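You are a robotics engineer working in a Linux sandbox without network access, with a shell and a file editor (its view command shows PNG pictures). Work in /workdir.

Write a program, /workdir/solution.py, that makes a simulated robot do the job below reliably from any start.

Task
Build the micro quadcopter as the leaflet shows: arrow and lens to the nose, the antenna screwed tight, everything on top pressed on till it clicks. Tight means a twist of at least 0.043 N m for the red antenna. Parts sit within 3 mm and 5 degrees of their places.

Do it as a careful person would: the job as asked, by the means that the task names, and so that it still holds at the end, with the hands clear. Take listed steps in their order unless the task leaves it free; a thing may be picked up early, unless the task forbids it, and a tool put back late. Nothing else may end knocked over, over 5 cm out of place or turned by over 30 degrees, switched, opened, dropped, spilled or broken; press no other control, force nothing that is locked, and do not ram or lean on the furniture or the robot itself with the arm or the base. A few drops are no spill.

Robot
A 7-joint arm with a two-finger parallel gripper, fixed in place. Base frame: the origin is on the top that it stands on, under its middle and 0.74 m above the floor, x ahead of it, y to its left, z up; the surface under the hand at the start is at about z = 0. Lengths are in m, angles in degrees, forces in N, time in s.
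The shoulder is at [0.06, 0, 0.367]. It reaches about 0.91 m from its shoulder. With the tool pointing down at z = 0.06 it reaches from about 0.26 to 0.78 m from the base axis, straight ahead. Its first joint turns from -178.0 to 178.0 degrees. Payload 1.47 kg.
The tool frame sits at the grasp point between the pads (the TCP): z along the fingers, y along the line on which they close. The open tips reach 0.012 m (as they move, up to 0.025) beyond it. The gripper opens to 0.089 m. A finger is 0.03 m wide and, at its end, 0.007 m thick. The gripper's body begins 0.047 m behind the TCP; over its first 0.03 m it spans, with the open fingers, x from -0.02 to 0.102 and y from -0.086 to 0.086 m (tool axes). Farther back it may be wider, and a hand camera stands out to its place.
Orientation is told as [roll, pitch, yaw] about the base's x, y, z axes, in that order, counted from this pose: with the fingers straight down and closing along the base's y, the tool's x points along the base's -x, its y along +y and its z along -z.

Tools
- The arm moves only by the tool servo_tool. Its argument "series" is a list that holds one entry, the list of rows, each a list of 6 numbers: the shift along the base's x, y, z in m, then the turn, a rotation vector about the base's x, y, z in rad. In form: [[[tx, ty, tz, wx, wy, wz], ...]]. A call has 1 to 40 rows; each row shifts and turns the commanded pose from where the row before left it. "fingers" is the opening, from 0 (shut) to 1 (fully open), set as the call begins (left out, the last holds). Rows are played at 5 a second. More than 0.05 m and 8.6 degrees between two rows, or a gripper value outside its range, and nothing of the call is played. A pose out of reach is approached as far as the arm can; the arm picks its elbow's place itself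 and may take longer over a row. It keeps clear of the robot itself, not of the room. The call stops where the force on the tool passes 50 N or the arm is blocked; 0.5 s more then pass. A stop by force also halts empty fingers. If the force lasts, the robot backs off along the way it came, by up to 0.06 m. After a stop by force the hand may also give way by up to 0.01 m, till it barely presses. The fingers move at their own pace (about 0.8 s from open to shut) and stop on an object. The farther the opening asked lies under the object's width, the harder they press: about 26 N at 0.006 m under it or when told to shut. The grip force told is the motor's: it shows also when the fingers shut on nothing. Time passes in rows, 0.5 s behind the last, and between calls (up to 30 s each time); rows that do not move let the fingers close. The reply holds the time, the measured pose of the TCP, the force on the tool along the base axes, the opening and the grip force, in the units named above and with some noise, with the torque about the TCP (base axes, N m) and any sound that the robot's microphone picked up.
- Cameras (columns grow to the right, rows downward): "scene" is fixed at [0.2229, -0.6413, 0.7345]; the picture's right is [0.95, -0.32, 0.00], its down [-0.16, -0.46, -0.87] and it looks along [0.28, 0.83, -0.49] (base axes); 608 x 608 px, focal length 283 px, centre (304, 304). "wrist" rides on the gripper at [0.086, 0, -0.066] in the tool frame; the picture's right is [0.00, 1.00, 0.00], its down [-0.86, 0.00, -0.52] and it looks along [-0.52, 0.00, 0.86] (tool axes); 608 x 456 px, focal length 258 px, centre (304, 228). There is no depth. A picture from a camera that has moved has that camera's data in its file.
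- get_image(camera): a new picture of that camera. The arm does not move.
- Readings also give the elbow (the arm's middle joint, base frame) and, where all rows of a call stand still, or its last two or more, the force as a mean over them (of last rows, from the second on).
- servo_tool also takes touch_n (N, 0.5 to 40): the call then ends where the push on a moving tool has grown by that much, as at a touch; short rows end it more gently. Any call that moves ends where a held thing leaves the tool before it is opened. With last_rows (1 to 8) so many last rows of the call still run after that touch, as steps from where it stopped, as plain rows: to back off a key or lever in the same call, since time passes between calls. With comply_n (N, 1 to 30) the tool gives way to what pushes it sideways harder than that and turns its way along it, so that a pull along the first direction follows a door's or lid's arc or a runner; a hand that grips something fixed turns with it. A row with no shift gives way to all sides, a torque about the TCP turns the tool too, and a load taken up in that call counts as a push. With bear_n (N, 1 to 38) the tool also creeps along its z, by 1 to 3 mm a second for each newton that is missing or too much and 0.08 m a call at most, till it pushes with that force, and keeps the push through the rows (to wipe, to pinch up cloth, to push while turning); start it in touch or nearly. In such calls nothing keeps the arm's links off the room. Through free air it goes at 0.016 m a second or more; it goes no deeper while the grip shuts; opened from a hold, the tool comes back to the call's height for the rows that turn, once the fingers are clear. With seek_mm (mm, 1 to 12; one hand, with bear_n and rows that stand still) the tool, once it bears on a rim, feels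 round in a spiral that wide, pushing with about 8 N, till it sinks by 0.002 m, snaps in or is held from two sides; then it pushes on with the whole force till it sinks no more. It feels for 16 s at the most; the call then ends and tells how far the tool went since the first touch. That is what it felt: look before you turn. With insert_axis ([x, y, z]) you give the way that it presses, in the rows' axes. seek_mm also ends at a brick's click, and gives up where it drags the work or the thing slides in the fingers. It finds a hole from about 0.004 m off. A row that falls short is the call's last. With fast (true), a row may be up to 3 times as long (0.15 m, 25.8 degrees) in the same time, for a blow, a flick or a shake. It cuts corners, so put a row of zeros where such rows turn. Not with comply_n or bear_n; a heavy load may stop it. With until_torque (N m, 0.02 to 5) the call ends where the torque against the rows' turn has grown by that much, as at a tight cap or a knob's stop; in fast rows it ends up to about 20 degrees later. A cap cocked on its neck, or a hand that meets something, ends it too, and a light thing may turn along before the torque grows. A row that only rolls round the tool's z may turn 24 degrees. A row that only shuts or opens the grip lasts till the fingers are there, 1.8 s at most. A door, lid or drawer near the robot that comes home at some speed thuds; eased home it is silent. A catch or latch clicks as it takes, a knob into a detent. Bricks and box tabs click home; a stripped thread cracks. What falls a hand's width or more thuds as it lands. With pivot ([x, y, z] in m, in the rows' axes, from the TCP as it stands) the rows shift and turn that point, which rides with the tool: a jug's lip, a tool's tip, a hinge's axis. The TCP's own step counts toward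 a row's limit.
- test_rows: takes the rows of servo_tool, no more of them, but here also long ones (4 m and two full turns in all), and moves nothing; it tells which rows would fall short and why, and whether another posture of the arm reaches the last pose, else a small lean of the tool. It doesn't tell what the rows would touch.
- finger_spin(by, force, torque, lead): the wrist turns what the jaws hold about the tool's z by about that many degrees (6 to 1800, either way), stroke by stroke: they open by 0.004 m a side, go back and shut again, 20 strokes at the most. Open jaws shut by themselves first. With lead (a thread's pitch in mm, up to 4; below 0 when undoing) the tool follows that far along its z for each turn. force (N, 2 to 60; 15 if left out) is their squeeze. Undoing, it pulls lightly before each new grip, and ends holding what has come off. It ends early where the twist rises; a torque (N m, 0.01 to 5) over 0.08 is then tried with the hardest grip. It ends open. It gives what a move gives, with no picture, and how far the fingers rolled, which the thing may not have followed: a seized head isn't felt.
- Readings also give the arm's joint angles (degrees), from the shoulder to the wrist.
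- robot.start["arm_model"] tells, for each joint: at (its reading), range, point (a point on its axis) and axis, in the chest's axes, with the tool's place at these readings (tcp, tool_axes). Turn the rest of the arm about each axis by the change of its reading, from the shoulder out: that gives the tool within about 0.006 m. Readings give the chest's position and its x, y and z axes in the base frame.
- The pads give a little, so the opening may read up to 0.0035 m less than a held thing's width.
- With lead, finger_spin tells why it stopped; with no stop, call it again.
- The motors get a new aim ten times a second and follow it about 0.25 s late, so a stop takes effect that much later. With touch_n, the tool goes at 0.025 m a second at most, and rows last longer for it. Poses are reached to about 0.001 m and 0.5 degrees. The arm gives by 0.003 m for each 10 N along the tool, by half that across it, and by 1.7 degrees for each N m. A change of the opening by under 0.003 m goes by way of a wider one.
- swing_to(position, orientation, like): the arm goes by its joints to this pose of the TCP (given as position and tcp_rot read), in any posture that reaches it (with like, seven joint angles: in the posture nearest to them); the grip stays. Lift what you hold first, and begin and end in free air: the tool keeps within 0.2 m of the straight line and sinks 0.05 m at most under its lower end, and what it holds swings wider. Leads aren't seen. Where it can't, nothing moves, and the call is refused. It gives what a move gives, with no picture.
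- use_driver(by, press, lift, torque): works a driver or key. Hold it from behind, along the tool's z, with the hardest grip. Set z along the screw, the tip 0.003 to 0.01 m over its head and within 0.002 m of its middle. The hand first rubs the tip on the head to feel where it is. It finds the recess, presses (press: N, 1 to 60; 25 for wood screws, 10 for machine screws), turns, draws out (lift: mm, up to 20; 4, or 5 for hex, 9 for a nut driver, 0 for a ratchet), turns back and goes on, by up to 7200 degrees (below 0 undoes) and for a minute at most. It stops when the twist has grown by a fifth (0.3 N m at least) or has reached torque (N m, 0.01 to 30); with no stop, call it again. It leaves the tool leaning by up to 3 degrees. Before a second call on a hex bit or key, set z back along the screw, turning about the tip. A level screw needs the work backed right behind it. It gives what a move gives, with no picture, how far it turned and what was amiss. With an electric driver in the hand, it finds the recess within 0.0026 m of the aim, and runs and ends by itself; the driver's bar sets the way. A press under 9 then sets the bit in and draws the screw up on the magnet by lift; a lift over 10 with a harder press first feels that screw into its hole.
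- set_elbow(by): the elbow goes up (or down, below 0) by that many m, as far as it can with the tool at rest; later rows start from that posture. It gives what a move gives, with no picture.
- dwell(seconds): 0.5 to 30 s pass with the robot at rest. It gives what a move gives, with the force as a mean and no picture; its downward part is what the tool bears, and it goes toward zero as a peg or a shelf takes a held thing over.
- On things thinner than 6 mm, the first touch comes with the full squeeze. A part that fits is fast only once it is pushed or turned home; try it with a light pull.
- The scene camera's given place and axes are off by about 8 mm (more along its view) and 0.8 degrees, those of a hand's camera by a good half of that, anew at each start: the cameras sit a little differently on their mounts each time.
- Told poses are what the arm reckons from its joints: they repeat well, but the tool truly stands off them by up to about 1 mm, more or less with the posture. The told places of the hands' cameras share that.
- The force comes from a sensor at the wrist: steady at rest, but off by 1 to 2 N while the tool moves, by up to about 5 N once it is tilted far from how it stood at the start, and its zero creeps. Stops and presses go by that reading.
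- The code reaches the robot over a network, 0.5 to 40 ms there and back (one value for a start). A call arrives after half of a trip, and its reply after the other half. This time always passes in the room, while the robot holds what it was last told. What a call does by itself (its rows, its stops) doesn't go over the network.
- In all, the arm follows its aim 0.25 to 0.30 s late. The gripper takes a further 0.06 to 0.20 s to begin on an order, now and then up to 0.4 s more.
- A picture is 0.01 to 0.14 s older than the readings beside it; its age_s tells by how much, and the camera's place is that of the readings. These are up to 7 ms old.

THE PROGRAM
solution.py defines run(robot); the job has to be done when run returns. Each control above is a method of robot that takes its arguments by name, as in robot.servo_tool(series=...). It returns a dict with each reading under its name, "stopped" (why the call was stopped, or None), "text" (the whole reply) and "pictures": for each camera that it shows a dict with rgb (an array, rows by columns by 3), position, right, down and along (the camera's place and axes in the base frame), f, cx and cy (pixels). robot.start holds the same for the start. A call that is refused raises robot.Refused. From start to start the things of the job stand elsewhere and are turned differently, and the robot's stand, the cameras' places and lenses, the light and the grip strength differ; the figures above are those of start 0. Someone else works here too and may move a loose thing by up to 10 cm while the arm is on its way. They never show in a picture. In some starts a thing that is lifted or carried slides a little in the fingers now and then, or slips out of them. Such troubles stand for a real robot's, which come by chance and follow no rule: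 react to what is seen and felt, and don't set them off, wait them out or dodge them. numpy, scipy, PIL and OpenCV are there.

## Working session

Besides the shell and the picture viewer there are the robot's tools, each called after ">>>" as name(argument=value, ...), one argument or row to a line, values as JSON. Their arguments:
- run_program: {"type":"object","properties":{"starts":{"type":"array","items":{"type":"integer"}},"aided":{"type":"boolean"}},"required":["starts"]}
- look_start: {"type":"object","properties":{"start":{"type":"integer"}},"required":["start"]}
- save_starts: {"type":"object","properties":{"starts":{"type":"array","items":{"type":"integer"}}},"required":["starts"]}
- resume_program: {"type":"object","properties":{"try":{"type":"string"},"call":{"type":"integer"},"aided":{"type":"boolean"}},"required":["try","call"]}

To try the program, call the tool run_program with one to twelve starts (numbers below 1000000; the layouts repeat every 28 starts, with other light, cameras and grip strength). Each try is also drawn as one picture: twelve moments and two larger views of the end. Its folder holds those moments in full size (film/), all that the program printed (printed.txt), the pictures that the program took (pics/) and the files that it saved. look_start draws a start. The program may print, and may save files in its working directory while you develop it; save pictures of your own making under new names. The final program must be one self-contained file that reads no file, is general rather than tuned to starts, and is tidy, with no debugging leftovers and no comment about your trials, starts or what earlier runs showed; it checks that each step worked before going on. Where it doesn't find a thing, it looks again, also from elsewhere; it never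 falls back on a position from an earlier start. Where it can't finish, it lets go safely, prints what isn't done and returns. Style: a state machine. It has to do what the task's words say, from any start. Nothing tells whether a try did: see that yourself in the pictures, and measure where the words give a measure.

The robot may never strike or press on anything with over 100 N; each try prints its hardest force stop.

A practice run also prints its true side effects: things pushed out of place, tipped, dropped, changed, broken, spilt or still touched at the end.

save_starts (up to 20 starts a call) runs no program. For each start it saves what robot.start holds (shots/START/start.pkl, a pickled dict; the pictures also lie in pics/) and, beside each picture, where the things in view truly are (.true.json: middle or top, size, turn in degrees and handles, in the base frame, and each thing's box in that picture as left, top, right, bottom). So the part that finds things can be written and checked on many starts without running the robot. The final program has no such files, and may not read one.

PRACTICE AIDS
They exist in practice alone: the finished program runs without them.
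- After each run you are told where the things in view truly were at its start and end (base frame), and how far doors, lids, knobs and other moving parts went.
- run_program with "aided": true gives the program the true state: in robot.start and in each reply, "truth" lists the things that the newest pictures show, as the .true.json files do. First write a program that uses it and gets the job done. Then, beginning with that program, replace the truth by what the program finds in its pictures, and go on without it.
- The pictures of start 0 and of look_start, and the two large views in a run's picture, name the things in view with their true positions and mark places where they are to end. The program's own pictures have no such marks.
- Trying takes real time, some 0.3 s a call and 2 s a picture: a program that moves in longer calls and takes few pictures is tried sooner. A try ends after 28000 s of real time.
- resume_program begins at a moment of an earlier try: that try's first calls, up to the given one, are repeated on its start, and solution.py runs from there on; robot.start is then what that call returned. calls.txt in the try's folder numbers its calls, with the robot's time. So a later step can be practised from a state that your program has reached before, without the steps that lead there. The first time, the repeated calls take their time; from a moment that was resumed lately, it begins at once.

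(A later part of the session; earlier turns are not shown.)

```bash
cd /workdir && cat src/g_room.py
```

```text
# -------------------------------------------------------------------------------------------- room

BOARD_HALF, BOARD_TOP = np.array([.29, .14]), .018
NEST_HALF, NEST_TOP = np.array([.072, .069]), .026
LEAFLET_HALF, LEAFLET_HEIGHT = np.array([.21, .0965]), .265
ROBOT_BOXES = [((-.3, -.139, .066), (.146, .222, .104)), ((-.3, -.12, 0), (.11, .18, .1)),
               ((-.03, -.09, 0), (.15, .09, .45))]
CELL = .002
PLANE = grid(np.arange(-260, 260) * CELL, np.arange(-200, 130) * CELL, [0]).reshape(520, -1, 3)
STRIP = PLANE[90:-90, 165:225]


def find_board(views):
    """The frame's rough pose, from the blue board that it stands on. Its tail is put away from the robot."""
    cell, cells = .006, np.arange(-150, 151)
    floor = grid(cells * cell, cells * cell, [BOARD_TOP]).reshape(len(cells), -1, 3)
    evidence = np.zeros(floor.shape[:2], np.float32)
    for view in views:
        rgb = cv2.GaussianBlur(view.rgb, (0, 0), 1)
        blueness = (rgb[..., 1:].mean(2) - rgb[..., 0]) / (rgb.mean(2) + 20)
        ahead = transform(inverse(view.camera), floor)[..., 2] > .05
        evidence += ahead * view.sample(view.project(floor), ramp(blueness, .04, .1) - ramp(-blueness, .12, .2) / 2)
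    best, found = -np.inf, None
    for heading in turn(Z, np.arange(0, 180, 3)):
        local = abs(floor[90:-90, 90:-90] @ heading[:3, :3])[..., :2]
        beyond = (local - BOARD_HALF).max(-1)
        stencil = np.where(beyond < 0, 1. * (local.max(-1) > .06), -1. * (beyond < .03))
        response = cv2.filter2D(evidence, -1, stencil, borderType=cv2.BORDER_CONSTANT)
        if response.max() > best:
            best, found = response.max(), shift(floor.reshape(-1, 3)[response.argmax()]) @ heading
    facing = found[:3, 1] @ origin(found) > 0
    return found @ shift((NEST_TOP - BOARD_TOP) * Z) @ turn(Z, 0 if facing else 180)


class Room:
    """The jig, the leaflet, the build as far as it has come, and the parts that lie about."""

    def __init__(self, frame):
        self.frame = self.jig = frame
        self.leaflet = frame @ shift((0, .27, -NEST_TOP))
        self.frame_shape = Shape(frame_shape())
        self.jig_shape = Shape(jig_shape())
        self.board_shape = Shape(painted('board', prism(grid([-1, 1], [-1, 1]) * BOARD_HALF, 0, BOARD_TOP) / MM))
        self.built, self.loose, self.dismissed = [], [], []

    def ground(self, points, widen=0.):
        """Distance from the table, the board and the floor of the nest."""
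        local = transform(inverse(self.jig), points)
        slabs = [box_distance(local, (*(-half - widen), -1), (*(half + widen), top - NEST_TOP))
                 for half, top in ((BOARD_HALF, BOARD_TOP), (NEST_HALF, NEST_TOP))]
        return np.minimum.reduce([points[..., 2], *slabs])

    def ground_height(self, points):
        local = abs(transform(inverse(self.jig), points))[..., :2]
        return np.select([(local < NEST_HALF).all(-1), (local < BOARD_HALF).all(-1)], [NEST_TOP, BOARD_TOP], 0)

    def under(self, point):
        return np.r_[point[:2], self.ground_height(point)]

    def backdrop(self, points):
        """Distance from the leaflet and the wall behind it."""
        x, y, z = np.moveaxis(abs(transform(inverse(self.leaflet), points)), -1, 0)
        slope = .94 * (y - LEAFLET_HALF[1] * (1 - z / LEAFLET_HEIGHT))
        leaflet = np.maximum(np.maximum(x - LEAFLET_HALF[0], z - LEAFLET_HEIGHT), slope) - .004
        return np.minimum(leaflet, .32 - transform(inverse(self.jig), points)[..., 1])

    def furniture(self, points):
        """Distance from the backdrop and the robot's own stand."""
        return np.minimum.reduce([self.backdrop(points), *[box_distance(points, *box) for box in ROBOT_BOXES]])

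    def clearance(self, points):
        return np.minimum(self.ground(points, 1.5 * MM), self.furniture(points))

    def parts(self, but=None):
        """The parts, seated or loose, except one and what lies in it."""
        left_out = [but, *self.contents(but)] if but else []
        return [item for item in self.built + self.loose if item not in left_out]

    def bodies(self, but=None):
        """The frame and the parts, as (shape, pose)."""
        return [(self.frame_shape, self.frame), *[(item.kind.shape, item.pose) for item in self.parts(but)]]

    def screens(self, point, but=None):
        """The bodies that may hide what lies at this point."""
        near = [(shape, at) for shape, at in self.bodies(but) if norm(origin(at) - point) < .12]
        return near if self.ground_height(point) else near + [(self.board_shape, self.jig @ shift(-NEST_TOP * Z))]

    def build(self):
        """The frame and the seated parts, as (shape, pose)."""
        return self.bodies()[:1 + len(self.built)]

    def move_frame(self, frame):
        for item in self.built:
            item.pose = frame @ inverse(self.frame) @ item.pose
        self.frame = frame

    def strays(self):
        """The loose parts that lie on the build, or in a ring."""
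        return [item for item in self.loose
                if self.on_build(item.centre) or any(ring.encircles(item) for ring in self.loose)]

    def contents(self, ring):
        """The parts that lie in a ring which stands upright off the build. Its spokes carry them along."""
        standing = ring.pose[2, 2] > .5 and not self.on_build(ring.centre)
        return [item for item in self.loose if standing and ring.encircles(item)]

    def hindrance(self, blocked):
        """The nearest part that can be taken away from beside this one, or None.

        Of the seated parts only an empty duct comes off without disturbing the rest.
        """
        movable = [item for item in self.loose if item is not blocked]
        if blocked in self.strays():
            movable += [ring for ring in self.built if ring.kind.rim and not any(map(ring.encircles, self.built))]
        tree = KDTree(blocked.cloud)
        gaps = {item: tree.query(item.cloud)[0].min() + .02 * item.trouble for item in movable}
        return min((item for item in gaps if gaps[item] < .05), key=gaps.get, default=None)

    def obstacles(self, but=None):
        """Points on everything small. A row: place, and the gap to keep from it."""
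        gaps = [MM, MM] + [MM if item in self.built else 2 * MM if item.near else 6 * MM for item in self.parts(but)]
        return np.vstack([np.c_[transform(at, shape.cloud), np.full(len(shape.cloud), gap)]
                          for (shape, at), gap in zip([(self.jig_shape, self.jig)] + self.bodies(but), gaps)])

    def perch(self, turned=0):
        """A pose of the tool high over the frame, its camera's side turned from pointing away from the robot."""
        centre = origin(self.frame)
        return shift([*centre[:2], .34]) @ turn(Z, azimuth(centre) + 180 + turned) @ FINGERS_DOWN

    def in_sight(self, eye, point):
        return self.furniture(np.linspace(eye, point, 30)[:-1]).min() > -.004

    def find_frame(self, view):
        """Fits the frame near where it is thought to be; returns how well it matched."""
        self.frame, score = locate(self.frame_shape, Sight(view), self.frame, FLAT)
        self.jig = self.frame
        return score

    def fit_frame(self, near, wide):
        """Fits the frame, either way round, and the camera's mount. Returns the mount and the worst near match."""
        sights = [Sight(view) for view in near + wide if view.shows(origin(self.frame)[None])[0]]
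        self.jig, mount = calibrate(self.frame_shape, sights, self.frame)
        for view in near + wide:
            view.mount = mount
        fits = [(frame, min(agreement(self.frame_shape, [Sight(view)], frame[None], True)[0] for view in near))
                for frame in self.jig @ turn(Z, [0, 180])]
        self.frame, score = best_fit(fits)
        return mount, score

    def follow_frame(self, views):
        """Moves the frame to where the pictures show it, if it has shifted. Returns whether they show it."""
        shape, sights = self.frame_shape, [Sight(view, self.build()[1:]) for view in views]
        offsets = np.linspace(-.024, .024, 7)
        poses = shift(grid(offsets, offsets, [0]))[:, None] @ self.frame @ turn(Z, np.arange(-20, 21, 10))
        poses = refine(shape, sights, poses.reshape(-1, 4, 4), (8, 6, 4, 3, 2), LEVEL)
        poses = distinct(poses, agreement(shape, sights, poses), 4, 3)
        frame, score = best_fit(polish(shape, sights, p) for p in poses)
        unmoved = agreement(shape, sights, self.frame[None], True)[0]
        if score > max(unmoved + .08, MATCH - .1):
            self.move_frame(frame)
            return True
        return unmoved > MATCH / 2

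    def find_leaflet(self, views):
        """Fits the leaflet's face by the paper along its foot and its sides."""
        def border(inset):
            x, up = LEAFLET_HALF[0] - inset, np.linspace(.05, .6, 20)
            face = np.vstack([grid(np.linspace(-x, x, 60), [inset / LEAFLET_HEIGHT]), grid([-x, x], up)])
            return np.c_[face[:, 0], LEAFLET_HALF[1] * (face[:, 1] - 1), LEAFLET_HEIGHT * face[:, 1]]

        papers = [likeness(view.rgb, COLOURS.index('white')) for view in views]
        self.leaflet = self.jig @ shift((0, .27, -NEST_TOP))
        for size, inset in ((.012, .01), (.003, .005)):
            trials = size * grid(np.arange(-12, 13), np.arange(-4, 5), [0])
            poses = (self.leaflet @ shift(trials)[:, None] @ turn(Z, np.arange(-4, 5) * size * 200)).reshape(-1, 4, 4)
            score = 0
            for view, paper in zip(views, papers):
                inner, outer = (view.project(transform(poses, border(side * inset))) for side in (1, -1))
                shown = view.sample(inner, view.free) * view.sample(outer, view.free)
                score += (shown * (view.sample(inner, paper) - view.sample(outer, paper))).sum(1)
            self.leaflet = poses[score.argmax()]

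    def blobs(self, kind, view):
        """Yields the points of a plane over the ground, with how far each is amid a patch of the kind's colour."""
        patch = kind.shape.patch(kind.colour)
        size = np.clip(.75 * np.sqrt(patch[:, :2].var(0).sum()), .006, .016) / CELL
        floor = transform(self.jig, PLANE)
        floor[..., 2] = self.ground_height(floor)
        for height in {.01, max(.01, patch[:, 2].mean().round(2))}:
            pixels = view.project(floor + height * Z)
            colour = likeness(view.sample(pixels), COLOURS.index(kind.colour)) ** 2 * view.sample(pixels, view.free)
            _, labels, boxes, _ = cv2.connectedComponentsWithStats(np.uint8(colour > .3))
            broad = (boxes[:, 2:4].max(1) * CELL > 2.6 * kind.shape.radius + .01)[labels] & (labels > 0)
            colour *= np.where(cv2.dilate(np.uint8(broad), np.ones((7, 7))), .15, 1)
            amid, around = (cv2.GaussianBlur(colour, (0, 0), blur) for blur in (size, 2.5 * size))
            yield floor + height * Z, amid - around

    def rings(self, kind, view):
        """Yields the points of planes, with how far each is the centre of a bright rim like the kind's.

        The planes are those of a rim over the table, over the board, and leaning on each edge of the board.
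        """
        off_rim = norm(grid(*[np.arange(-20, 21) * CELL] * 2), axis=1).reshape(41, 41) - kind.rim
        sharp, soft = (np.exp(-.5 * (off_rim / width) ** 2) for width in (.002, .007))
        ridges = ramp(cv2.morphologyEx(view.rgb.mean(2), cv2.MORPH_TOPHAT, np.ones((7, 7))), 4, 25)
        ridges = cv2.GaussianBlur(ridges * likeness(view.rgb, COLOURS.index(kind.colour)) * view.free, (0, 0), .8)
        board = self.jig @ shift((BOARD_TOP - NEST_TOP) * Z)
        slopes = [(board @ turn(Z, 90 * side) @ shift(-BOARD_HALF[1 - side % 2] * Y) @ turn(X, 27), STRIP)
                  for side in range(4)]
        for base, plane in [(board @ shift(-BOARD_TOP * Z), PLANE), (board, PLANE), *slopes]:
            points = transform(base, plane + kind.shape.corners[:, 2].max() * Z)
            flat = view.sample(view.project(points), ridges)
            yield points, 3 * (cv2.filter2D(flat, -1, sharp / sharp.sum() - soft / soft.sum()) - .1)

    def spots(self, kind, views):
        """Places where a picture may show a part of this kind, the likeliest first."""
        found = []
        for view in views:
            for points, strength in chain(self.rings(kind, view) if kind.rim else (), self.blobs(kind, view)):
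                strength *= np.where(self.on_build(points), .3, 1)
                strength *= ramp(view.camera[2, 3] / norm(points - origin(view.camera), axis=-1), .45, .7)
                peaks = (strength >= cv2.dilate(strength, np.ones((11, 11)))) & (strength > .015)
                found += [spot for spot in zip(strength[peaks], points[peaks])
                          if self.in_sight(origin(view.camera), spot[1])]
        return [point for _, point in sorted(found, key=lambda spot: -spot[0])]

    def on_build(self, points):
        return (abs((points - origin(self.frame)) @ self.frame[:3, :2]) < (.085, .08)).all(-1)

    def implausible(self, shape, poses):
        """A penalty for poses that sink into the ground or float above it; on the build a part may lie higher."""
        gap = self.ground(transform(poses, shape.cloud[::3])).min(-1)
        off = np.where(self.on_build(origin(poses @ shift(shape.middle))), -gap, abs(gap))
        return .15 * ramp(off, .001, .005) + .3 * ramp(-gap, .006, .02)

    def unfounded(self, shape, at):
        """A penalty for a pose over the build that is a seated part's, sinks into the build or rests on nothing."""
        cloud, centre = transform(at, shape.cloud), origin(at @ shift(shape.middle))
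        if not self.on_build(centre):
            return 0
        if any(item.kind.shape is shape and norm(item.centre - centre) < .008 for item in self.built):
            return 1
        solid = [(self.jig_shape, self.jig)] + self.build()
        gaps = np.min([self.ground(cloud)] + [body.distance(transform(inverse(p), cloud)) for body, p in solid], 0)
        return .25 * max(ramp(gaps.min(), .002, .005), ramp((gaps < -MM).mean(), .02, .06))

    def laid_flat(self, kind, rough):
        """The pose in which the part would lie flat on the ground, if rough is near one."""
        ups = np.array(kind.rests) @ rough[:3, :3].T
        up, centre = ups[ups[:, 2].argmax()], origin(rough @ shift(kind.shape.middle))
        flat = shift(centre) @ align(up, Z) @ shift(-centre) @ rough
        points = transform(flat, kind.shape.corners)
        gap = (points[:, 2] - self.ground_height(points)).min()
        return shift(-gap * Z) @ flat if angle_between(up, Z) < 13 and abs(gap) < .006 else None

    def settle(self, kind, sights, fit):
        """Lays a fitted part flat unless that matches the pictures clearly worse."""
        flat = self.laid_flat(kind, fit[0])
        if flat is not None:
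            flat, score = polish(kind.shape, sights, flat, FLAT)
            if score > fit[1] - .04:
                return flat, score
        return fit

    def sights(self, views, point, but=None):
        """The views that show this point, the nearest first."""
        views = [v for v in views if v.shows(point[None])[0] and self.in_sight(origin(v.camera), point)]
        return [Sight(v, self.screens(point, but)) for v in sorted(views, key=lambda v: norm(origin(v.camera) - point))]

    def lying_at(self, kind, point):
        """The poses in which a part may lie flat on the ground under point."""
        spins = turn(Z, np.arange(0, 360 / kind.symmetry, 30))
        poses = np.concatenate([spins @ align(rest, Z) for rest in kind.rests]) @ shift(-kind.shape.middle)
        heights = self.ground_height(point) - transform(poses, kind.shape.corners)[..., 2].min(1)
        return shift(point * (1, 1, 0) + np.outer(heights, Z)) @ poses

    def identify(self, kind, sights, point, earlier=()):
        """How a part of this kind may lie near point, perhaps as it did earlier: (pose, score), the best first."""
        if not sights:
            return [(shift(point), 0)]
        likely = np.array([*self.lying_at(kind, point), *earlier])
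        fits = search(kind, sights, point, likely, partial(self.implausible, kind.shape))
        top = max(score for _, score in fits)
        fits = [self.settle(kind, sights, fit) if fit[1] > max(top - .15, .2) else fit for fit in fits]
        fits = read_label(kind.shape, sights, [(p, score - self.unfounded(kind.shape, p)) for p, score in fits])
        fits.sort(key=lambda fit: -fit[1])
        penalty = .35 * blending(kind.shape, kind.colour, sights, fits[0][0])
        return [(fitted, score - penalty) for fitted, score in fits]

    def doubt(self, item):
        """A penalty for a part seen from afar: in an odd attitude, in the furniture, or where there was none."""
        upright = (np.array(item.kind.rests) @ item.pose[:3, :3].T)[:, 2].max()
        mistakes = sum(other.kind is item.kind and norm(other.centre - item.centre) < .03 for other in self.dismissed)
        return .15 * ((upright < .75) + mistakes) + (self.furniture(item.centre[None])[0] < -.004)

    def discover(self, kind, count, views):
        """Adds parts of this kind that the views show to the loose ones, until count are known."""
        apart_by = max(kind.shape.radius * .9, .02)
        known = [item.centre for item in self.loose if item.kind is kind]
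        missing, found = count - len(known), []
        known += [item.centre for item in self.built if item.kind is kind]
        tried, limit = list(known), len(known) + len(self.dismissed) + 2 * count + 6
        for point in self.spots(kind, views) if missing > 0 else []:
            sights = self.sights(views, point)[:2]
            if not sights or any(norm((point - other)[:2]) < apart_by for other in tried):
                continue
            item = Item(kind, *self.identify(kind, sights, point)[0], near=False)
            item.score -= self.doubt(item)
            tried.append(point)
            if item.score > MATCH - .1 and all(norm(item.centre - other) > apart_by / 2 for other in known):
                found.append(item)
                known.append(item.centre)
                tried.append(item.centre)
            if sum(item.score > MATCH + .1 for item in found) >= missing or len(tried) > limit + len(found):
                break
        self.loose += sorted(found, key=lambda item: -item.score)[:max(missing, 0)]

    def dismiss(self, item):
        self.loose.remove(item)
        self.dismissed.append(item)

    def refresh(self, views, target):
        """Measures the parts around target anew, and drops those that are gone."""
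        for item in [i for i in self.loose if i is not target and norm(i.centre - target.centre) < .12]:
            sights = self.sights(views, item.centre, item)
            if len(sights) < 2:
                continue
            fit = self.settle(item.kind, sights, polish(item.kind.shape, sights, item.pose, reaches=(4, 2.5, 1.5)))
            if fit[1] < MATCH + .15:
                fit = self.identify(item.kind, sights, item.centre, [item.pose])[0]
            if fit[1] > MATCH - .1:
                (item.pose, item.score), item.near = fit, True
            else:
                self.loose.remove(item)

    def confirm(self, item, view, earlier):
        """Whether the part is where it was measured, as far as a last picture shows. That adds to the measurement."""
        shape, hiding = item.kind.shape, self.screens(item.centre, but=item)
        sights = [Sight(v, hiding) for v in (view, *earlier)]
        if sights[0].seen(transform(inverse(view.camera), item.cloud)[None], True).mean() < .4:
            return True
        fitted, score = polish(shape, sights[:1], item.pose, (.001, .001, .0005, .01, .01, .03))
        if score < MATCH - .1 or apart(fitted @ shift(shape.middle), item.pose @ shift(shape.middle))[0] > .003:
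            return False
        item.pose = self.settle(item.kind, sights, polish(shape, sights, item.pose))[0]
        return True

    def on_seat(self, item, views, clicked):
        """Whether the pictures show the part at its pose, which is its seat. A click makes up for a poor sight."""
        sights = [Sight(view, hiding=self.bodies(but=item)) for view in views]
        fitted, score = polish(item.kind.shape, sights, item.pose, (.0005, .0005, .003, .02, .02, .05), (4, 3, 2, 1.5))
        off, turned = apart(fitted, item.pose)
        return score > MATCH - .15 * clicked and off < (.004 if clicked else .002) and turned < 5 + 3 * clicked
```

```bash
cd /workdir && cat runs/061_start158/calls.txt | awk '{print $1,$2,$4}' | tr '\n' ';' | cut -c1-14000 | fold -w 4000 | tail -3; ls runs/061_start158/pics | wc -l; ls runs/061_start158/pics | tail -120 | tr '\n' ' '
```

```text
1 1.3 servo_tool;2 4.3 swing_to;3 4.3 get_image;4 4.4 get_image;5 5.3 test_rows;6 8.5 servo_tool;7 8.5 get_image;8 8.6 test_rows;9 10.8 servo_tool;10 10.8 get_image;11 10.9 test_rows;12 13.2 servo_tool;13 13.3 get_image;14 13.4 test_rows;15 15.5 servo_tool;16 15.5 get_image;17 15.7 test_rows;18 18.0 servo_tool;19 18.0 get_image;20 18.5 test_rows;21 22.3 servo_tool;22 22.4 get_image;23 22.5 test_rows;24 26.6 servo_tool;25 26.7 get_image;26 26.9 test_rows;27 34.0 servo_tool;28 34.0 get_image;29 55.6 test_rows;30 59.4 servo_tool;31 59.4 get_image;32 59.6 test_rows;33 64.8 servo_tool;34 64.8 get_image;35 67.3 servo_tool;36 67.5 test_rows;37 73.4 servo_tool;38 73.4 get_image;39 73.6 test_rows;40 75.9 servo_tool;41 77.6 servo_tool;42 79.1 servo_tool;43 79.2 get_image;44 79.4 test_rows;45 83.6 servo_tool;46 83.6 get_image;47 85.4 servo_tool;48 87.1 servo_tool;49 88.2 servo_tool;50 89.8 servo_tool;51 89.9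 test_rows;52 92.6 servo_tool;53 92.7 get_image;54 92.8 test_rows;55 97.0 servo_tool;56 97.0 get_image;57 98.1 test_rows;58 101.0 servo_tool;59 101.1 get_image;60 101.2 test_rows;61 105.2 servo_tool;62 105.2 get_image;63 107.5 servo_tool;64 108.8 set_elbow;65 108.9 test_rows;66 112.6 servo_tool;67 112.7 get_image;68 112.8 test_rows;69 115.2 servo_tool;70 115.9 servo_tool;71 117.6 servo_tool;72 119.1 servo_tool;73 119.2 get_image;74 119.5 test_rows;75 123.5 servo_tool;76 123.5 get_image;77 125.0 servo_tool;78 126.7 servo_tool;79 127.4 servo_tool;80 128.2 servo_tool;81 128.9 servo_tool;82 129.6 servo_tool;83 130.4 servo_tool;84 131.1 servo_tool;85 131.9 servo_tool;86 132.6 servo_tool;87 133.4 servo_tool;88 134.1 servo_tool;89 134.9 servo_tool;90 135.6 servo_tool;91 136.3 servo_tool;92 137.1 servo_tool;93 137.9 servo_tool;94 138.6 servo_tool;95 139.3 servo_tool;96 140.1 servo_tool;97 141.0 servo_tool;98 142.4 servo_tool;99 142.4 get_image;100 143.4 set_elbow;101 143.6 test_rows;102 147.1 servo_tool;103 147.2 get_image;104 147.3 test_rows;105 151.5 servo_tool;106 151.5 get_image;107 152.2 test_rows;108 158.9 servo_tool;109 158.9 get_image;110 160.0 test_rows;111 165.3 servo_tool;112 165.3 get_image;113 168.0 servo_tool;114 168.1 test_rows;115 169.8 servo_tool;116 169.8 get_image;117 170.0 test_rows;118 172.1 servo_tool;119 173.3 servo_tool;120 174.8 servo_tool;121 174.8 get_image;122 175.2 test_rows;123 179.4 servo_tool;124 179.4 get_image;125 180.9 servo_tool;126 181.6 servo_tool;127 183.0 servo_tool;128 183.7 servo_tool;129 184.5 servo_tool;130 185.3 servo_tool;131 186.3 servo_tool;132 187.6 servo_tool;133 187.6 get_image;134 188.8 set_elbow;135 189.0 test_rows;136 193.5 servo_tool;137 193.6 get_image;138 193.7 test_rows;139 198.7 servo_tool;140 198.7 get_image;141 201.8 servo_tool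;142 202.8 set_elbow;143 202.8 test_rows;144 207.7 servo_tool;145 207.8 get_image;146 207.9 test_rows;147 210.2 servo_tool;148 212.0 servo_tool;149 213.5 servo_tool;150 213.5 get_image;151 214.3 test_rows;152 217.9 servo_tool;153 217.9 get_image;154 220.2 servo_tool;155 221.8 servo_tool;156 222.7 servo_tool;157 224.3 servo_tool;158 224.4 test_rows;159 226.4 servo_tool;160 226.4 get_image;161 226.6 test_rows;162 229.9 servo_tool;163 229.9 get_image;164 232.3 servo_tool;165 232.4 test_rows;166 236.3 servo_tool;167 236.3 get_image;168 236.6 test_rows;169 238.9 servo_tool;170 239.7 servo_tool;171 240.8 servo_tool;172 242.2 servo_tool;173 242.2 get_image;174 242.6 test_rows;175 246.1 servo_tool;176 246.2 get_image;177 247.8 servo_tool;178 250.7 servo_tool;179 251.5 servo_tool;180 252.2 servo_tool;181 253.0 servo_tool;182 253.9 servo_tool;183 255.5 servo_tool;184 255.5 get_image;185 255.7 test_rows;186 258.6 servo_tool;187 258.6 get_image;188 258.8 test_rows;189 262.9 servo_tool;190 263.0 get_image;191 265.4 servo_tool;192 265.4 test_rows;193 267.3 servo_tool;194 267.4 get_image;195 267.5 test_rows;196 269.8 servo_tool;197 271.0 servo_tool;198 272.3 servo_tool;199 272.3 get_image;200 272.6 test_rows;201 273.4 servo_tool;202 275.2 servo_tool;203 275.3 test_rows;204 2
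76.8 servo_tool;205 276.9 get_image;206 277.0 test_rows;207 281.8 servo_tool;208 281.8 get_image;209 282.6 test_rows;210 285.8 servo_tool;211 285.8 get_image;212 285.9 test_rows;213 290.1 servo_tool;214 290.1 get_image;215 291.5 test_rows;216 295.3 servo_tool;217 295.3 get_image;218 295.4 test_rows;219 300.2 servo_tool;220 300.2 get_image;221 301.9 set_elbow;222 302.0 test_rows;223 305.2 servo_tool;224 305.2 get_image;225 306.2 test_rows;226 311.2 servo_tool;227 311.2 get_image;228 313.9 servo_tool;229 314.0 test_rows;230 317.5 servo_tool;231 317.5 get_image;232 317.6 test_rows;233 320.0 servo_tool;234 321.9 servo_tool;235 323.4 servo_tool;236 323.4 get_image;237 323.8 test_rows;238 328.9 servo_tool;239 328.9 get_image;240 330.8 servo_tool;241 332.1 servo_tool;242 333.0 servo_tool;243 334.6 servo_tool;244 337.0 set_elbow;245 337.2 test_rows;246 340.5 servo_tool;247 340.6 get_image;248 340.8 test_rows;249 344.9 servo_tool;250 344.9 get_image;251 347.1 servo_tool;252 348.4 set_elbow;253 348.5 test_rows;254 350.6 servo_tool;255 350.7 get_image;256 350.8 test_rows;257 353.1 servo_tool;258 354.3 servo_tool;259 355.8 servo_tool;260 355.9 get_image;261 356.2 test_rows;262 360.5 servo_tool;263 360.5 get_image;264 362.0 servo_tool;265 363.7 servo_tool;266 364.9 servo_tool;267 366.2 servo_tool;268 367.4 servo_tool;269 367.5 test_rows;270 373.1 servo_tool;271 374.2 servo_tool;272 376.5 servo_tool;273 377.9 servo_tool;274 377.9 get_image;275 378.1 test_rows;276 379.9 servo_tool;277 379.9 get_image;278 380.0 test_rows;279 384.2 servo_tool;280 384.2 get_image;281 387.1 servo_tool;282 387.1 test_rows;283 390.5 servo_tool;284 390.5 get_image;285 390.6 test_rows;286 393.0 servo_tool;287 394.1 servo_tool;288 395.5 servo_tool;289 395.5 get_image;290 395.8 test_rows;291 397.8 servo_tool;292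 397.8 get_image;293 399.3 servo_tool;294 401.4 servo_tool;295 407.1 servo_tool;296 408.3 servo_tool;297 409.1 servo_tool;298 410.0 servo_tool;299 447.8 finger_spin;300 448.5 servo_tool;301 496.6 finger_spin;302 497.3 servo_tool;303 510.3 finger_spin;304 511.0 servo_tool;305 522.6 finger_spin;306 523.9 servo_tool;307 524.0 get_image;308 524.2 test_rows;309 528.5 servo_tool;310 528.5 get_image;311 528.7 test_rows;312 532.7 servo_tool;313 532.7 get_image;314 534.3 test_rows;315 536.9 servo_tool;316 536.9 get_image;317 539.2 test_rows;318 544.8 servo_tool;319 544.8 get_image;320 549.6 servo_tool;321 549.7 test_rows;322 554.7 servo_tool;323 554.7 get_image;324 555.4 test_rows;325 557.5 servo_tool;326 559.4 servo_tool;327 560.9 servo_tool;328 560.9 get_image;329 561.8 test_rows;330 567.3 servo_tool;331 567.3 get_image;332 569.2 servo_tool;333 570.0 servo_tool;334 574.7 servo_tool;335 575.5 servo_tool;336 576.4 servo_tool;337 577.8 servo_tool;338 577.8 get_image;339 578.0 test_rows;340 581.2 servo_tool;341 581.2 get_image;342 581.5 test_rows;343 588.4 servo_tool;344 588.4 get_image;345 589.6 test_rows;346 594.0 servo_tool;347 594.0 get_image;348 595.6 test_rows;349 601.3 servo_tool;350 601.4 get_image;351 605.3 servo_tool;352 605.5 test_rows;353 612.0 servo_tool;354 612.1 get_image;355 612.4 test_rows;356 614.6 servo_tool;357 616.3 servo_tool;358 617.8 servo_tool;359 617.8 get_image;360 619.1 test_rows;361 623.3 servo_tool;362 623.3 get_image;363 625.1 servo_tool;364 629.9 servo_tool;365 630.6 servo_tool;366 631.6 servo_tool;367 632.9 servo_tool;368 633.0 get_image;369 633.2 test_rows;370 635.5 servo_tool;371 635.5 get_image;372 635.7 test_rows;373 639.9 servo_tool;374 639.9 get_image;375 641.6 test_rows;376 648.8 servo_tool;377 648.8 get_image;378 651.2 test_rows;379 653.7 servo_tool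;380 653.7 get_image;381 658.4 servo_tool;382 658.5 test_rows;383 661.6 servo_tool;384 661.7 get_image;385 662.3 test_rows;386 664.6 servo_tool;387 666.3 servo_tool;388 667.6 servo_tool;389 667.7 get_image;390 668.5 test_rows;391 672.0 servo_tool;392 672.0 get_image;393 673.8 servo_tool;394 678.6 servo_tool;395 679.3 servo_tool;396 680.1 servo_tool;397 681.0 servo_tool;398 682.4 servo_to
ol;399 682.4 get_image;400 682.7 test_rows;401 684.8 servo_tool;402 684.8 get_image;403 685.1 test_rows;404 689.2 servo_tool;405 689.2 get_image;406 690.9 test_rows;407 697.9 servo_tool;408 697.9 get_image;409 700.0 test_rows;410 702.5 servo_tool;411 702.5 get_image;412 707.5 servo_tool;413 707.6 test_rows;414 710.8 servo_tool;415 710.8 get_image;416 711.4 test_rows;417 713.6 servo_tool;418 715.3 servo_tool;419 716.8 servo_tool;420 716.8 get_image;421 717.6 test_rows;422 720.4 servo_tool;423 720.4 get_image;424 722.2 servo_tool;425 726.8 servo_tool;426 727.5 servo_tool;427 728.3 servo_tool;428 729.0 servo_tool;429 730.5 servo_tool;430 731.8 servo_tool;431 731.9 get_image;432 732.1 test_rows;433 734.4 servo_tool;434 734.5 get_image;435 734.7 test_rows;436 738.8 servo_tool;437 738.8 get_image;438 741.2 servo_tool;439 741.3 test_rows;440 745.1 servo_tool;441 745.1 get_image;442 745.2 test_rows;443 747.6 servo_tool;444 748.7 servo_tool;445 750.3 servo_tool;446 750.3 get_image;447 750.7 test_rows;448 753.4 servo_tool;449 753.4 get_image;450 754.9 servo_tool;451 756.6 servo_tool;452 757.4 servo_tool;453 758.1 servo_tool;454 758.9 servo_tool;455 759.6 servo_tool;456 761.1 servo_tool;457 762.5 servo_tool;458 762.5 get_image;459 762.7 test_rows;460 765.8 servo_tool;461 765.8 get_image;462 766.0 test_rows;463 770.2 servo_tool;464 770.2 get_image;465 772.7 servo_tool;466 772.8 test_rows;467 774.3 servo_tool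;468 774.4 get_image;469 774.5 test_rows;470 776.6 servo_tool;471 777.8 servo_tool;472 779.3 servo_tool;473 779.3 get_image;474 779.8 test_rows;475 785.0 servo_tool;476 785.0 get_image;477 786.5 servo_tool;478 788.4 servo_tool;479 789.2 servo_tool;480 789.9 servo_tool;481 790.7 servo_tool;482 791.4 servo_tool;483 792.4 servo_tool;484 793.7 servo_tool;485 793.7 get_image;486 794.0 test_rows;487 797.3 servo_tool;488 797.3 get_image;489 797.5 test_rows;490 803.1 servo_tool;491 803.1 get_image;492 805.4 servo_tool;493 805.5 test_rows;494 810.9 servo_tool;495 810.9 get_image;496 811.0 test_rows;497 813.4 servo_tool;498 814.5 servo_tool;499 816.0 servo_tool;500 816.1 get_image;501 816.4 test_rows;502 819.4 servo_tool;503 819.4 get_image;504 820.8 servo_tool;505 822.8 servo_tool;506 823.5 servo_tool;507 824.3 servo_tool;508 825.0 servo_tool;509 825.8 servo_tool;510 826.7 servo_tool;511 828.0 servo_tool;512 828.1 get_image;513 828.2 test_rows;514 830.0 servo_tool;515 830.0 get_image;516 830.2 test_rows;517 834.3 servo_tool;518 834.3 get_image;519 837.0 servo_tool;520 837.1 test_rows;521 842.1 servo_tool;522 842.1 get_image;523 842.2 test_rows;524 844.6 servo_tool;525 845.3 servo_tool;526 846.6 servo_tool;527 848.0 servo_tool;528 848.0 get_image;529 848.2 test_rows;530 850.4 servo_tool;531 850.4 get_image;532 851.9 servo_tool;533 853.8 servo_tool;534 854.5 servo_tool;535 855.3 servo_tool;536 856.0 servo_tool;537 856.8 servo_tool;538 857.7 servo_tool;539 859.1 servo_tool;540 859.1 get_image;541 859.3 test_rows;542 861.2 servo_tool;
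254
319_wrist.json 319_wrist.png 325_wrist.json 325_wrist.png 328_wrist.json 328_wrist.png 346_wrist.json 346_wrist.png 349_wrist.json 349_wrist.png 352_wrist.json 352_wrist.png 355_wrist.json 355_wrist.png 358_wrist.json 358_wrist.png 363_wrist.json 363_wrist.png 368_wrist.json 368_wrist.png 371_wrist.json 371_wrist.png 378_wrist.json 378_wrist.png 381_wrist.json 381_wrist.png 385_wrist.json 385_wrist.png 388_wrist.json 388_wrist.png 391_wrist.json 391_wrist.png 395_wrist.json 395_wrist.png 400_wrist.json 400_wrist.png 404_wrist.json 404_wrist.png 410_wrist.json 410_wrist.png 413_wrist.json 413_wrist.png 416_wrist.json 416_wrist.png 419_wrist.json 419_wrist.png 422_wrist.json 422_wrist.png 427_wrist.json 427_wrist.png 432_wrist.json 432_wrist.png 435_wrist.json 435_wrist.png 442_wrist.json 442_wrist.png 445_wrist.json 445_wrist.png 448_wrist.json 448_wrist.png 452_wrist.json 452_wrist.png 455_wrist.json 455_wrist.png 459_wrist.json 459_wrist.png 464_wrist.json 464_wrist.png 467_wrist.json 467_wrist.png 475_wrist.json 475_wrist.png 478_wrist.json 478_wrist.png 482_wrist.json 482_wrist.png 486_wrist.json 486_wrist.png 491_wrist.json 491_wrist.png 494_wrist.json 494_wrist.png 503_wrist.json 503_wrist.png 506_wrist.json 506_wrist.png 509_wrist.json 509_wrist.png 514_wrist.json 514_wrist.png 519_wrist.json 519_wrist.png 522_wrist.json 522_wrist.png 531_wrist.json 531_wrist.png 534_wrist.json 534_wrist.png 537_wrist.json 537_wrist.png 541_wrist.json 541_wrist.png 547_wrist.json 547_wrist.png 550_wrist.json 550_wrist.png 559_wrist.json 559_wrist.png 562_wrist.json 562_wrist.png 565_wrist.json 565_wrist.png 569_wrist.json 569_wrist.png 575_wrist.json 575_wrist.png 578_wrist.json 578_wrist.png 588_wrist.json 588_wrist.png 
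```

```bash
cd /workdir && ls runs/061_start158/pics/*wrist.png | xargs -n1 basename | tr '\n' ' ' | cut -c1-3000; echo; grep -n get_image runs/061_start158/calls.txt | awk '{print NR": call "$1, $2}' | sed -n 80,100p; cat runs/061_start158/pics/404_wrist.json; cat src/e_arm.py; cat mk.sh; ls dev
```

```text
000_wrist.png 003_wrist.png 004_wrist.png 008_wrist.png 012_wrist.png 015_wrist.png 018_wrist.png 022_wrist.png 025_wrist.png 029_wrist.png 033_wrist.png 037_wrist.png 041_wrist.png 046_wrist.png 052_wrist.png 055_wrist.png 064_wrist.png 067_wrist.png 071_wrist.png 075_wrist.png 081_wrist.png 088_wrist.png 091_wrist.png 117_wrist.png 121_wrist.png 125_wrist.png 128_wrist.png 132_wrist.png 137_wrist.png 142_wrist.png 146_wrist.png 155_wrist.png 160_wrist.png 163_wrist.png 169_wrist.png 175_wrist.png 178_wrist.png 186_wrist.png 189_wrist.png 193_wrist.png 200_wrist.png 203_wrist.png 212_wrist.png 215_wrist.png 218_wrist.png 223_wrist.png 228_wrist.png 234_wrist.png 238_wrist.png 241_wrist.png 244_wrist.png 247_wrist.png 251_wrist.png 255_wrist.png 258_wrist.png 263_wrist.png 268_wrist.png 271_wrist.png 280_wrist.png 283_wrist.png 288_wrist.png 294_wrist.png 297_wrist.png 309_wrist.png 312_wrist.png 315_wrist.png 319_wrist.png 325_wrist.png 328_wrist.png 346_wrist.png 349_wrist.png 352_wrist.png 355_wrist.png 358_wrist.png 363_wrist.png 368_wrist.png 371_wrist.png 378_wrist.png 381_wrist.png 385_wrist.png 388_wrist.png 391_wrist.png 395_wrist.png 400_wrist.png 404_wrist.png 410_wrist.png 413_wrist.png 416_wrist.png 419_wrist.png 422_wrist.png 427_wrist.png 432_wrist.png 435_wrist.png 442_wrist.png 445_wrist.png 448_wrist.png 452_wrist.png 455_wrist.png 459_wrist.png 464_wrist.png 467_wrist.png 475_wrist.png 478_wrist.png 482_wrist.png 486_wrist.png 491_wrist.png 494_wrist.png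 503_wrist.png 506_wrist.png 509_wrist.png 514_wrist.png 519_wrist.png 522_wrist.png 531_wrist.png 534_wrist.png 537_wrist.png 541_wrist.png 547_wrist.png 550_wrist.png 559_wrist.png 562_wrist.png 565_wrist.png 569_wrist.png 575_wrist.png 578_wrist.png 588_wrist.png 

80: call 347:347 594.0
81: call 350:350 601.4
82: call 354:354 612.1
83: call 359:359 617.8
84: call 362:362 623.3
85: call 368:368 633.0
86: call 371:371 635.5
87: call 374:374 639.9
88: call 377:377 648.8
89: call 380:380 653.7
90: call 384:384 661.7
91: call 389:389 667.7
92: call 392:392 672.0
93: call 399:399 682.4
94: call 402:402 684.8
95: call 405:405 689.2
96: call 408:408 697.9
97: call 411:411 702.5
98: call 415:415 710.8
99: call 420:420 716.8
100: call 423:423 720.4
{"position": [0.4198, 0.3512, 0.1488], "right": [0.2678, -0.963, 0.0306], "down": [-0.7311, -0.1825, 0.6574], "along": [-0.6276, -0.1984, -0.7529], "f": 257.6, "cx": 304.0, "cy": 228.0, "age_s": 0.045}

# --------------------------------------------------------------------------------------------- arm

def tool_pose(reading):
    rotation = Rotation.from_euler('xyz', reading['tcp_rot'], degrees=True)
    return pose(rotation.as_matrix(), reading['position']) @ FINGERS_DOWN


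def camera_pose(picture):
    rotation = Rotation.from_matrix(np.transpose([picture['right'], picture['down'], picture['along']]))
    return pose(rotation.as_matrix(), picture['position'])


class Kinematics:
    """The arm's geometry, for many postures at once."""
    # The joint ranges that keep off the stops, and off the stretched elbow and wrist: at rest, and in passing.
    EASY = np.array([[-165, 165], [-100, 105], [-60, 60], [31, 170], [-130, 130], [7, 165], [-160, 160]])
    PASSING = np.array([[-170, 170], [-105, 110], [-60, 60], [28, 174], [-140, 140], [3, 170], [-172, 172]])

    def __init__(self, start):
        model, chest = start['arm_model'], pose(np.transpose(start['chest axes']), start['chest position'])
        self.joints, self.tool = np.array(model['at']), tool_pose(start)
        self.points, self.axes = transform(chest, model['point']), unit(model['axis'] @ chest[:3, :3].T)

    def forward(self, joints):
        """The tool's pose, and a point on each joint's axis with that axis."""
        moved, points, axes = pose(position=np.zeros((len(joints), 3))), [], []
        for point, axis, angles in zip(self.points, self.axes, (joints - self.joints).T):
            points.append(transform(moved, point[None])[:, 0])
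            axes.append(moved[:, :3, :3] @ axis)
            moved = moved @ shift(point) @ turn(axis, angles) @ shift(-point)
        return moved @ self.tool, np.stack(points, 1), np.stack(axes, 1)

    def solve(self, tools, limits=EASY):
        """Joint angles for each tool pose, with the elbow up, and whether they reach it within the limits."""
        wrists = origin(tools) - .2 * tools[:, :3, 2] - self.points[0]
        joints = np.tile([0., 10, 0, 100, 0, 70, 0], (len(tools), 1))
        joints[:, 0] = np.degrees(np.arctan2(wrists[:, 1], wrists[:, 0]))
        twist = inverse(self.forward(joints)[0]) @ tools
        joints[:, 6] = np.degrees(np.arctan2(twist[:, 1, 0] - twist[:, 0, 1], twist[:, 0, 0] + twist[:, 1, 1]))
        for _ in range(16):
            reached, points, axes = self.forward(joints)
            error = difference(reached, tools) * (1, 1, 1, .3, .3, .3)
            jacobian = np.concatenate([np.cross(axes, origin(reached)[:, None] - points), .3 * axes], -1)
            damped = np.swapaxes(jacobian, 1, 2) @ jacobian + 1e-4 * np.eye(6)
            step = np.degrees(jacobian @ np.linalg.solve(damped, error[..., None]))[..., 0]
            joints += step / np.maximum(abs(step).max(1, keepdims=True) / 25, 1)
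        joints[:, 6] = (joints[:, 6] + 180) % 360 - 180
        inside = ((joints > limits[:, 0]) & (joints < limits[:, 1])).all(1)
        return joints, inside & (norm(error, axis=1) < MM)


class Arm:
    """The robot's controls in terms of poses."""

    def __init__(self, robot):
        self.robot, self.reading, self.kinematics = robot, robot.start, Kinematics(robot.start)
        self.mount = self.told_mount = inverse(self.tool) @ camera_pose(robot.start['pictures']['wrist'])
        self.gains = 1
        self.aim = self.tool    # where the rows so far have led: the measured pose without its scatter
        self.snaps = 0          # how many catches were heard taking hold
        self.pops = []          # where the tool was each time that one was heard letting go

    @property
    def tool(self):
        return tool_pose(self.reading)

    @property
    def opening(self):
        return float(np.clip(self.reading['grip_width'], 0, FULL_OPENING))

    @property
    def force(self):
        return np.array(self.reading['force'])

    @property
    def contortion(self):
        """By how many degrees a joint has drifted from the posture that the plans reckon with."""
        return abs(self.reading['joint angles'] - self.kinematics.solve(self.tool[None])[0][0]).max()

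    def listen(self, reply):
        sounds = str(reply.get('heard'))
        self.snaps += sounds.count('snap')
        self.pops += [origin(self.tool)] * sounds.count('pop')
        return reply

    def look(self):
        picture = self.listen(self.robot.get_image(camera='wrist'))['pictures']['wrist']
        tool = pose((camera_pose(picture) @ inverse(self.told_mount))[:3, :3], origin(self.tool))
        return View(picture, tool, self.opening, self.mount, self.gains)

    def balance_white(self, frame):
        """Sets the gains that give the board around the frame its usual colour."""
        self.gains = 1
        view = self.look()
        points = transform(frame, grid(np.linspace(-.25, .25, 40), np.linspace(-.11, .11, 20), [-.008]))
        rgb = view.sample(view.project(points))[view.shows(points)] + 1
        self.gains = np.array([.85, 1, 1]) / np.median(rgb / rgb[:, 1:2], axis=0)

    @staticmethod
    def rows(poses, stride=.04):
        """The rows that lead through these poses."""
        steps = difference(poses[:-1], poses[1:])
        counts = np.maximum(norm(steps[:, :3], axis=1) / stride, np.degrees(norm(steps[:, 3:], axis=1)) / 8)
        counts = counts.astype(int) + 1
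        return np.repeat(steps / counts[:, None], counts, axis=0)

    def objection(self, poses):
        """What the robot itself has against a way that begins at the tool and leads through these poses."""
        rows = difference(np.array([self.aim, *poses[:-1]]), np.array(poses))
        return self.robot.test_rows(series=[rows.tolist()]).get('would fall short')

    def play(self, rows, **options):
        """Returns why the rows were stopped, or None."""
        for first in range(0, len(rows), 40):
            self.reading = self.robot.servo_tool(series=[rows[first:first + 40].tolist()], **options)
            if self.listen(self.reading)['stopped']:
                self.aim = self.tool
                return self.reading['stopped']
        return None

    def follow(self, poses, stride=.04, **options):
        """Moves freely through the poses. Returns why that was stopped, or None."""
        stopped = self.play(self.rows(np.array([self.aim, *poses]), stride), **options)
        if not stopped:
            off, turned = apart(poses[-1], self.tool)
            drift = difference(poses[-1], self.tool) * (.3 if off < .003 and turned < 2 else 1)
            self.aim = advance(poses[-1], drift)
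        return stopped

    def urge(self, offset):
        """Shifts the aim by one short step, against something that may hold the tool back."""
        self.aim = shift(offset) @ self.aim
        self.play(np.r_[offset, 0, 0, 0][None])

    def set_opening(self, opening):
        self.play(np.zeros((1, 6)), fingers=float(np.clip(opening / FULL_OPENING, 0, 1)))

    def raise_elbow(self):
        with suppress(self.robot.Refused):
            self.reading = self.listen(self.robot.set_elbow(by=.3))
            self.aim = self.tool

    def swing(self, tool):
        joints = self.kinematics.solve(tool[None])[0][0]
        angles = Rotation.from_matrix((tool @ FINGERS_DOWN)[:3, :3]).as_euler('xyz', degrees=True)
        self.reading = self.listen(self.robot.swing_to(position=origin(tool).tolist(), orientation=angles.tolist(),
                                                       like=joints.tolist()))
        self.aim = self.tool

    def spin(self, degrees, **options):
        """Returns why the turning was stopped, or None."""
        self.reading = self.listen(self.robot.finger_spin(by=degrees, **options))
        self.aim = self.tool
        return self.reading['stopped']
#!/bin/sh
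# traced development build
cd /workdir; ./build.sh; cat dev/prog.py dev/trace.py > solution.py; python -c "import solution"
base.py
data.py
e.py
ed.py
exp007.py
exp010.py
exp012.py
exp013.py
exphead.py
fitmodel.py
geo.py
lg.py
mont.py
off.py
parfit.py
prog.py
resume.py
shapes.py
sim.py
sum.py
trace.py
v015.py
v020.py
v021.py
```

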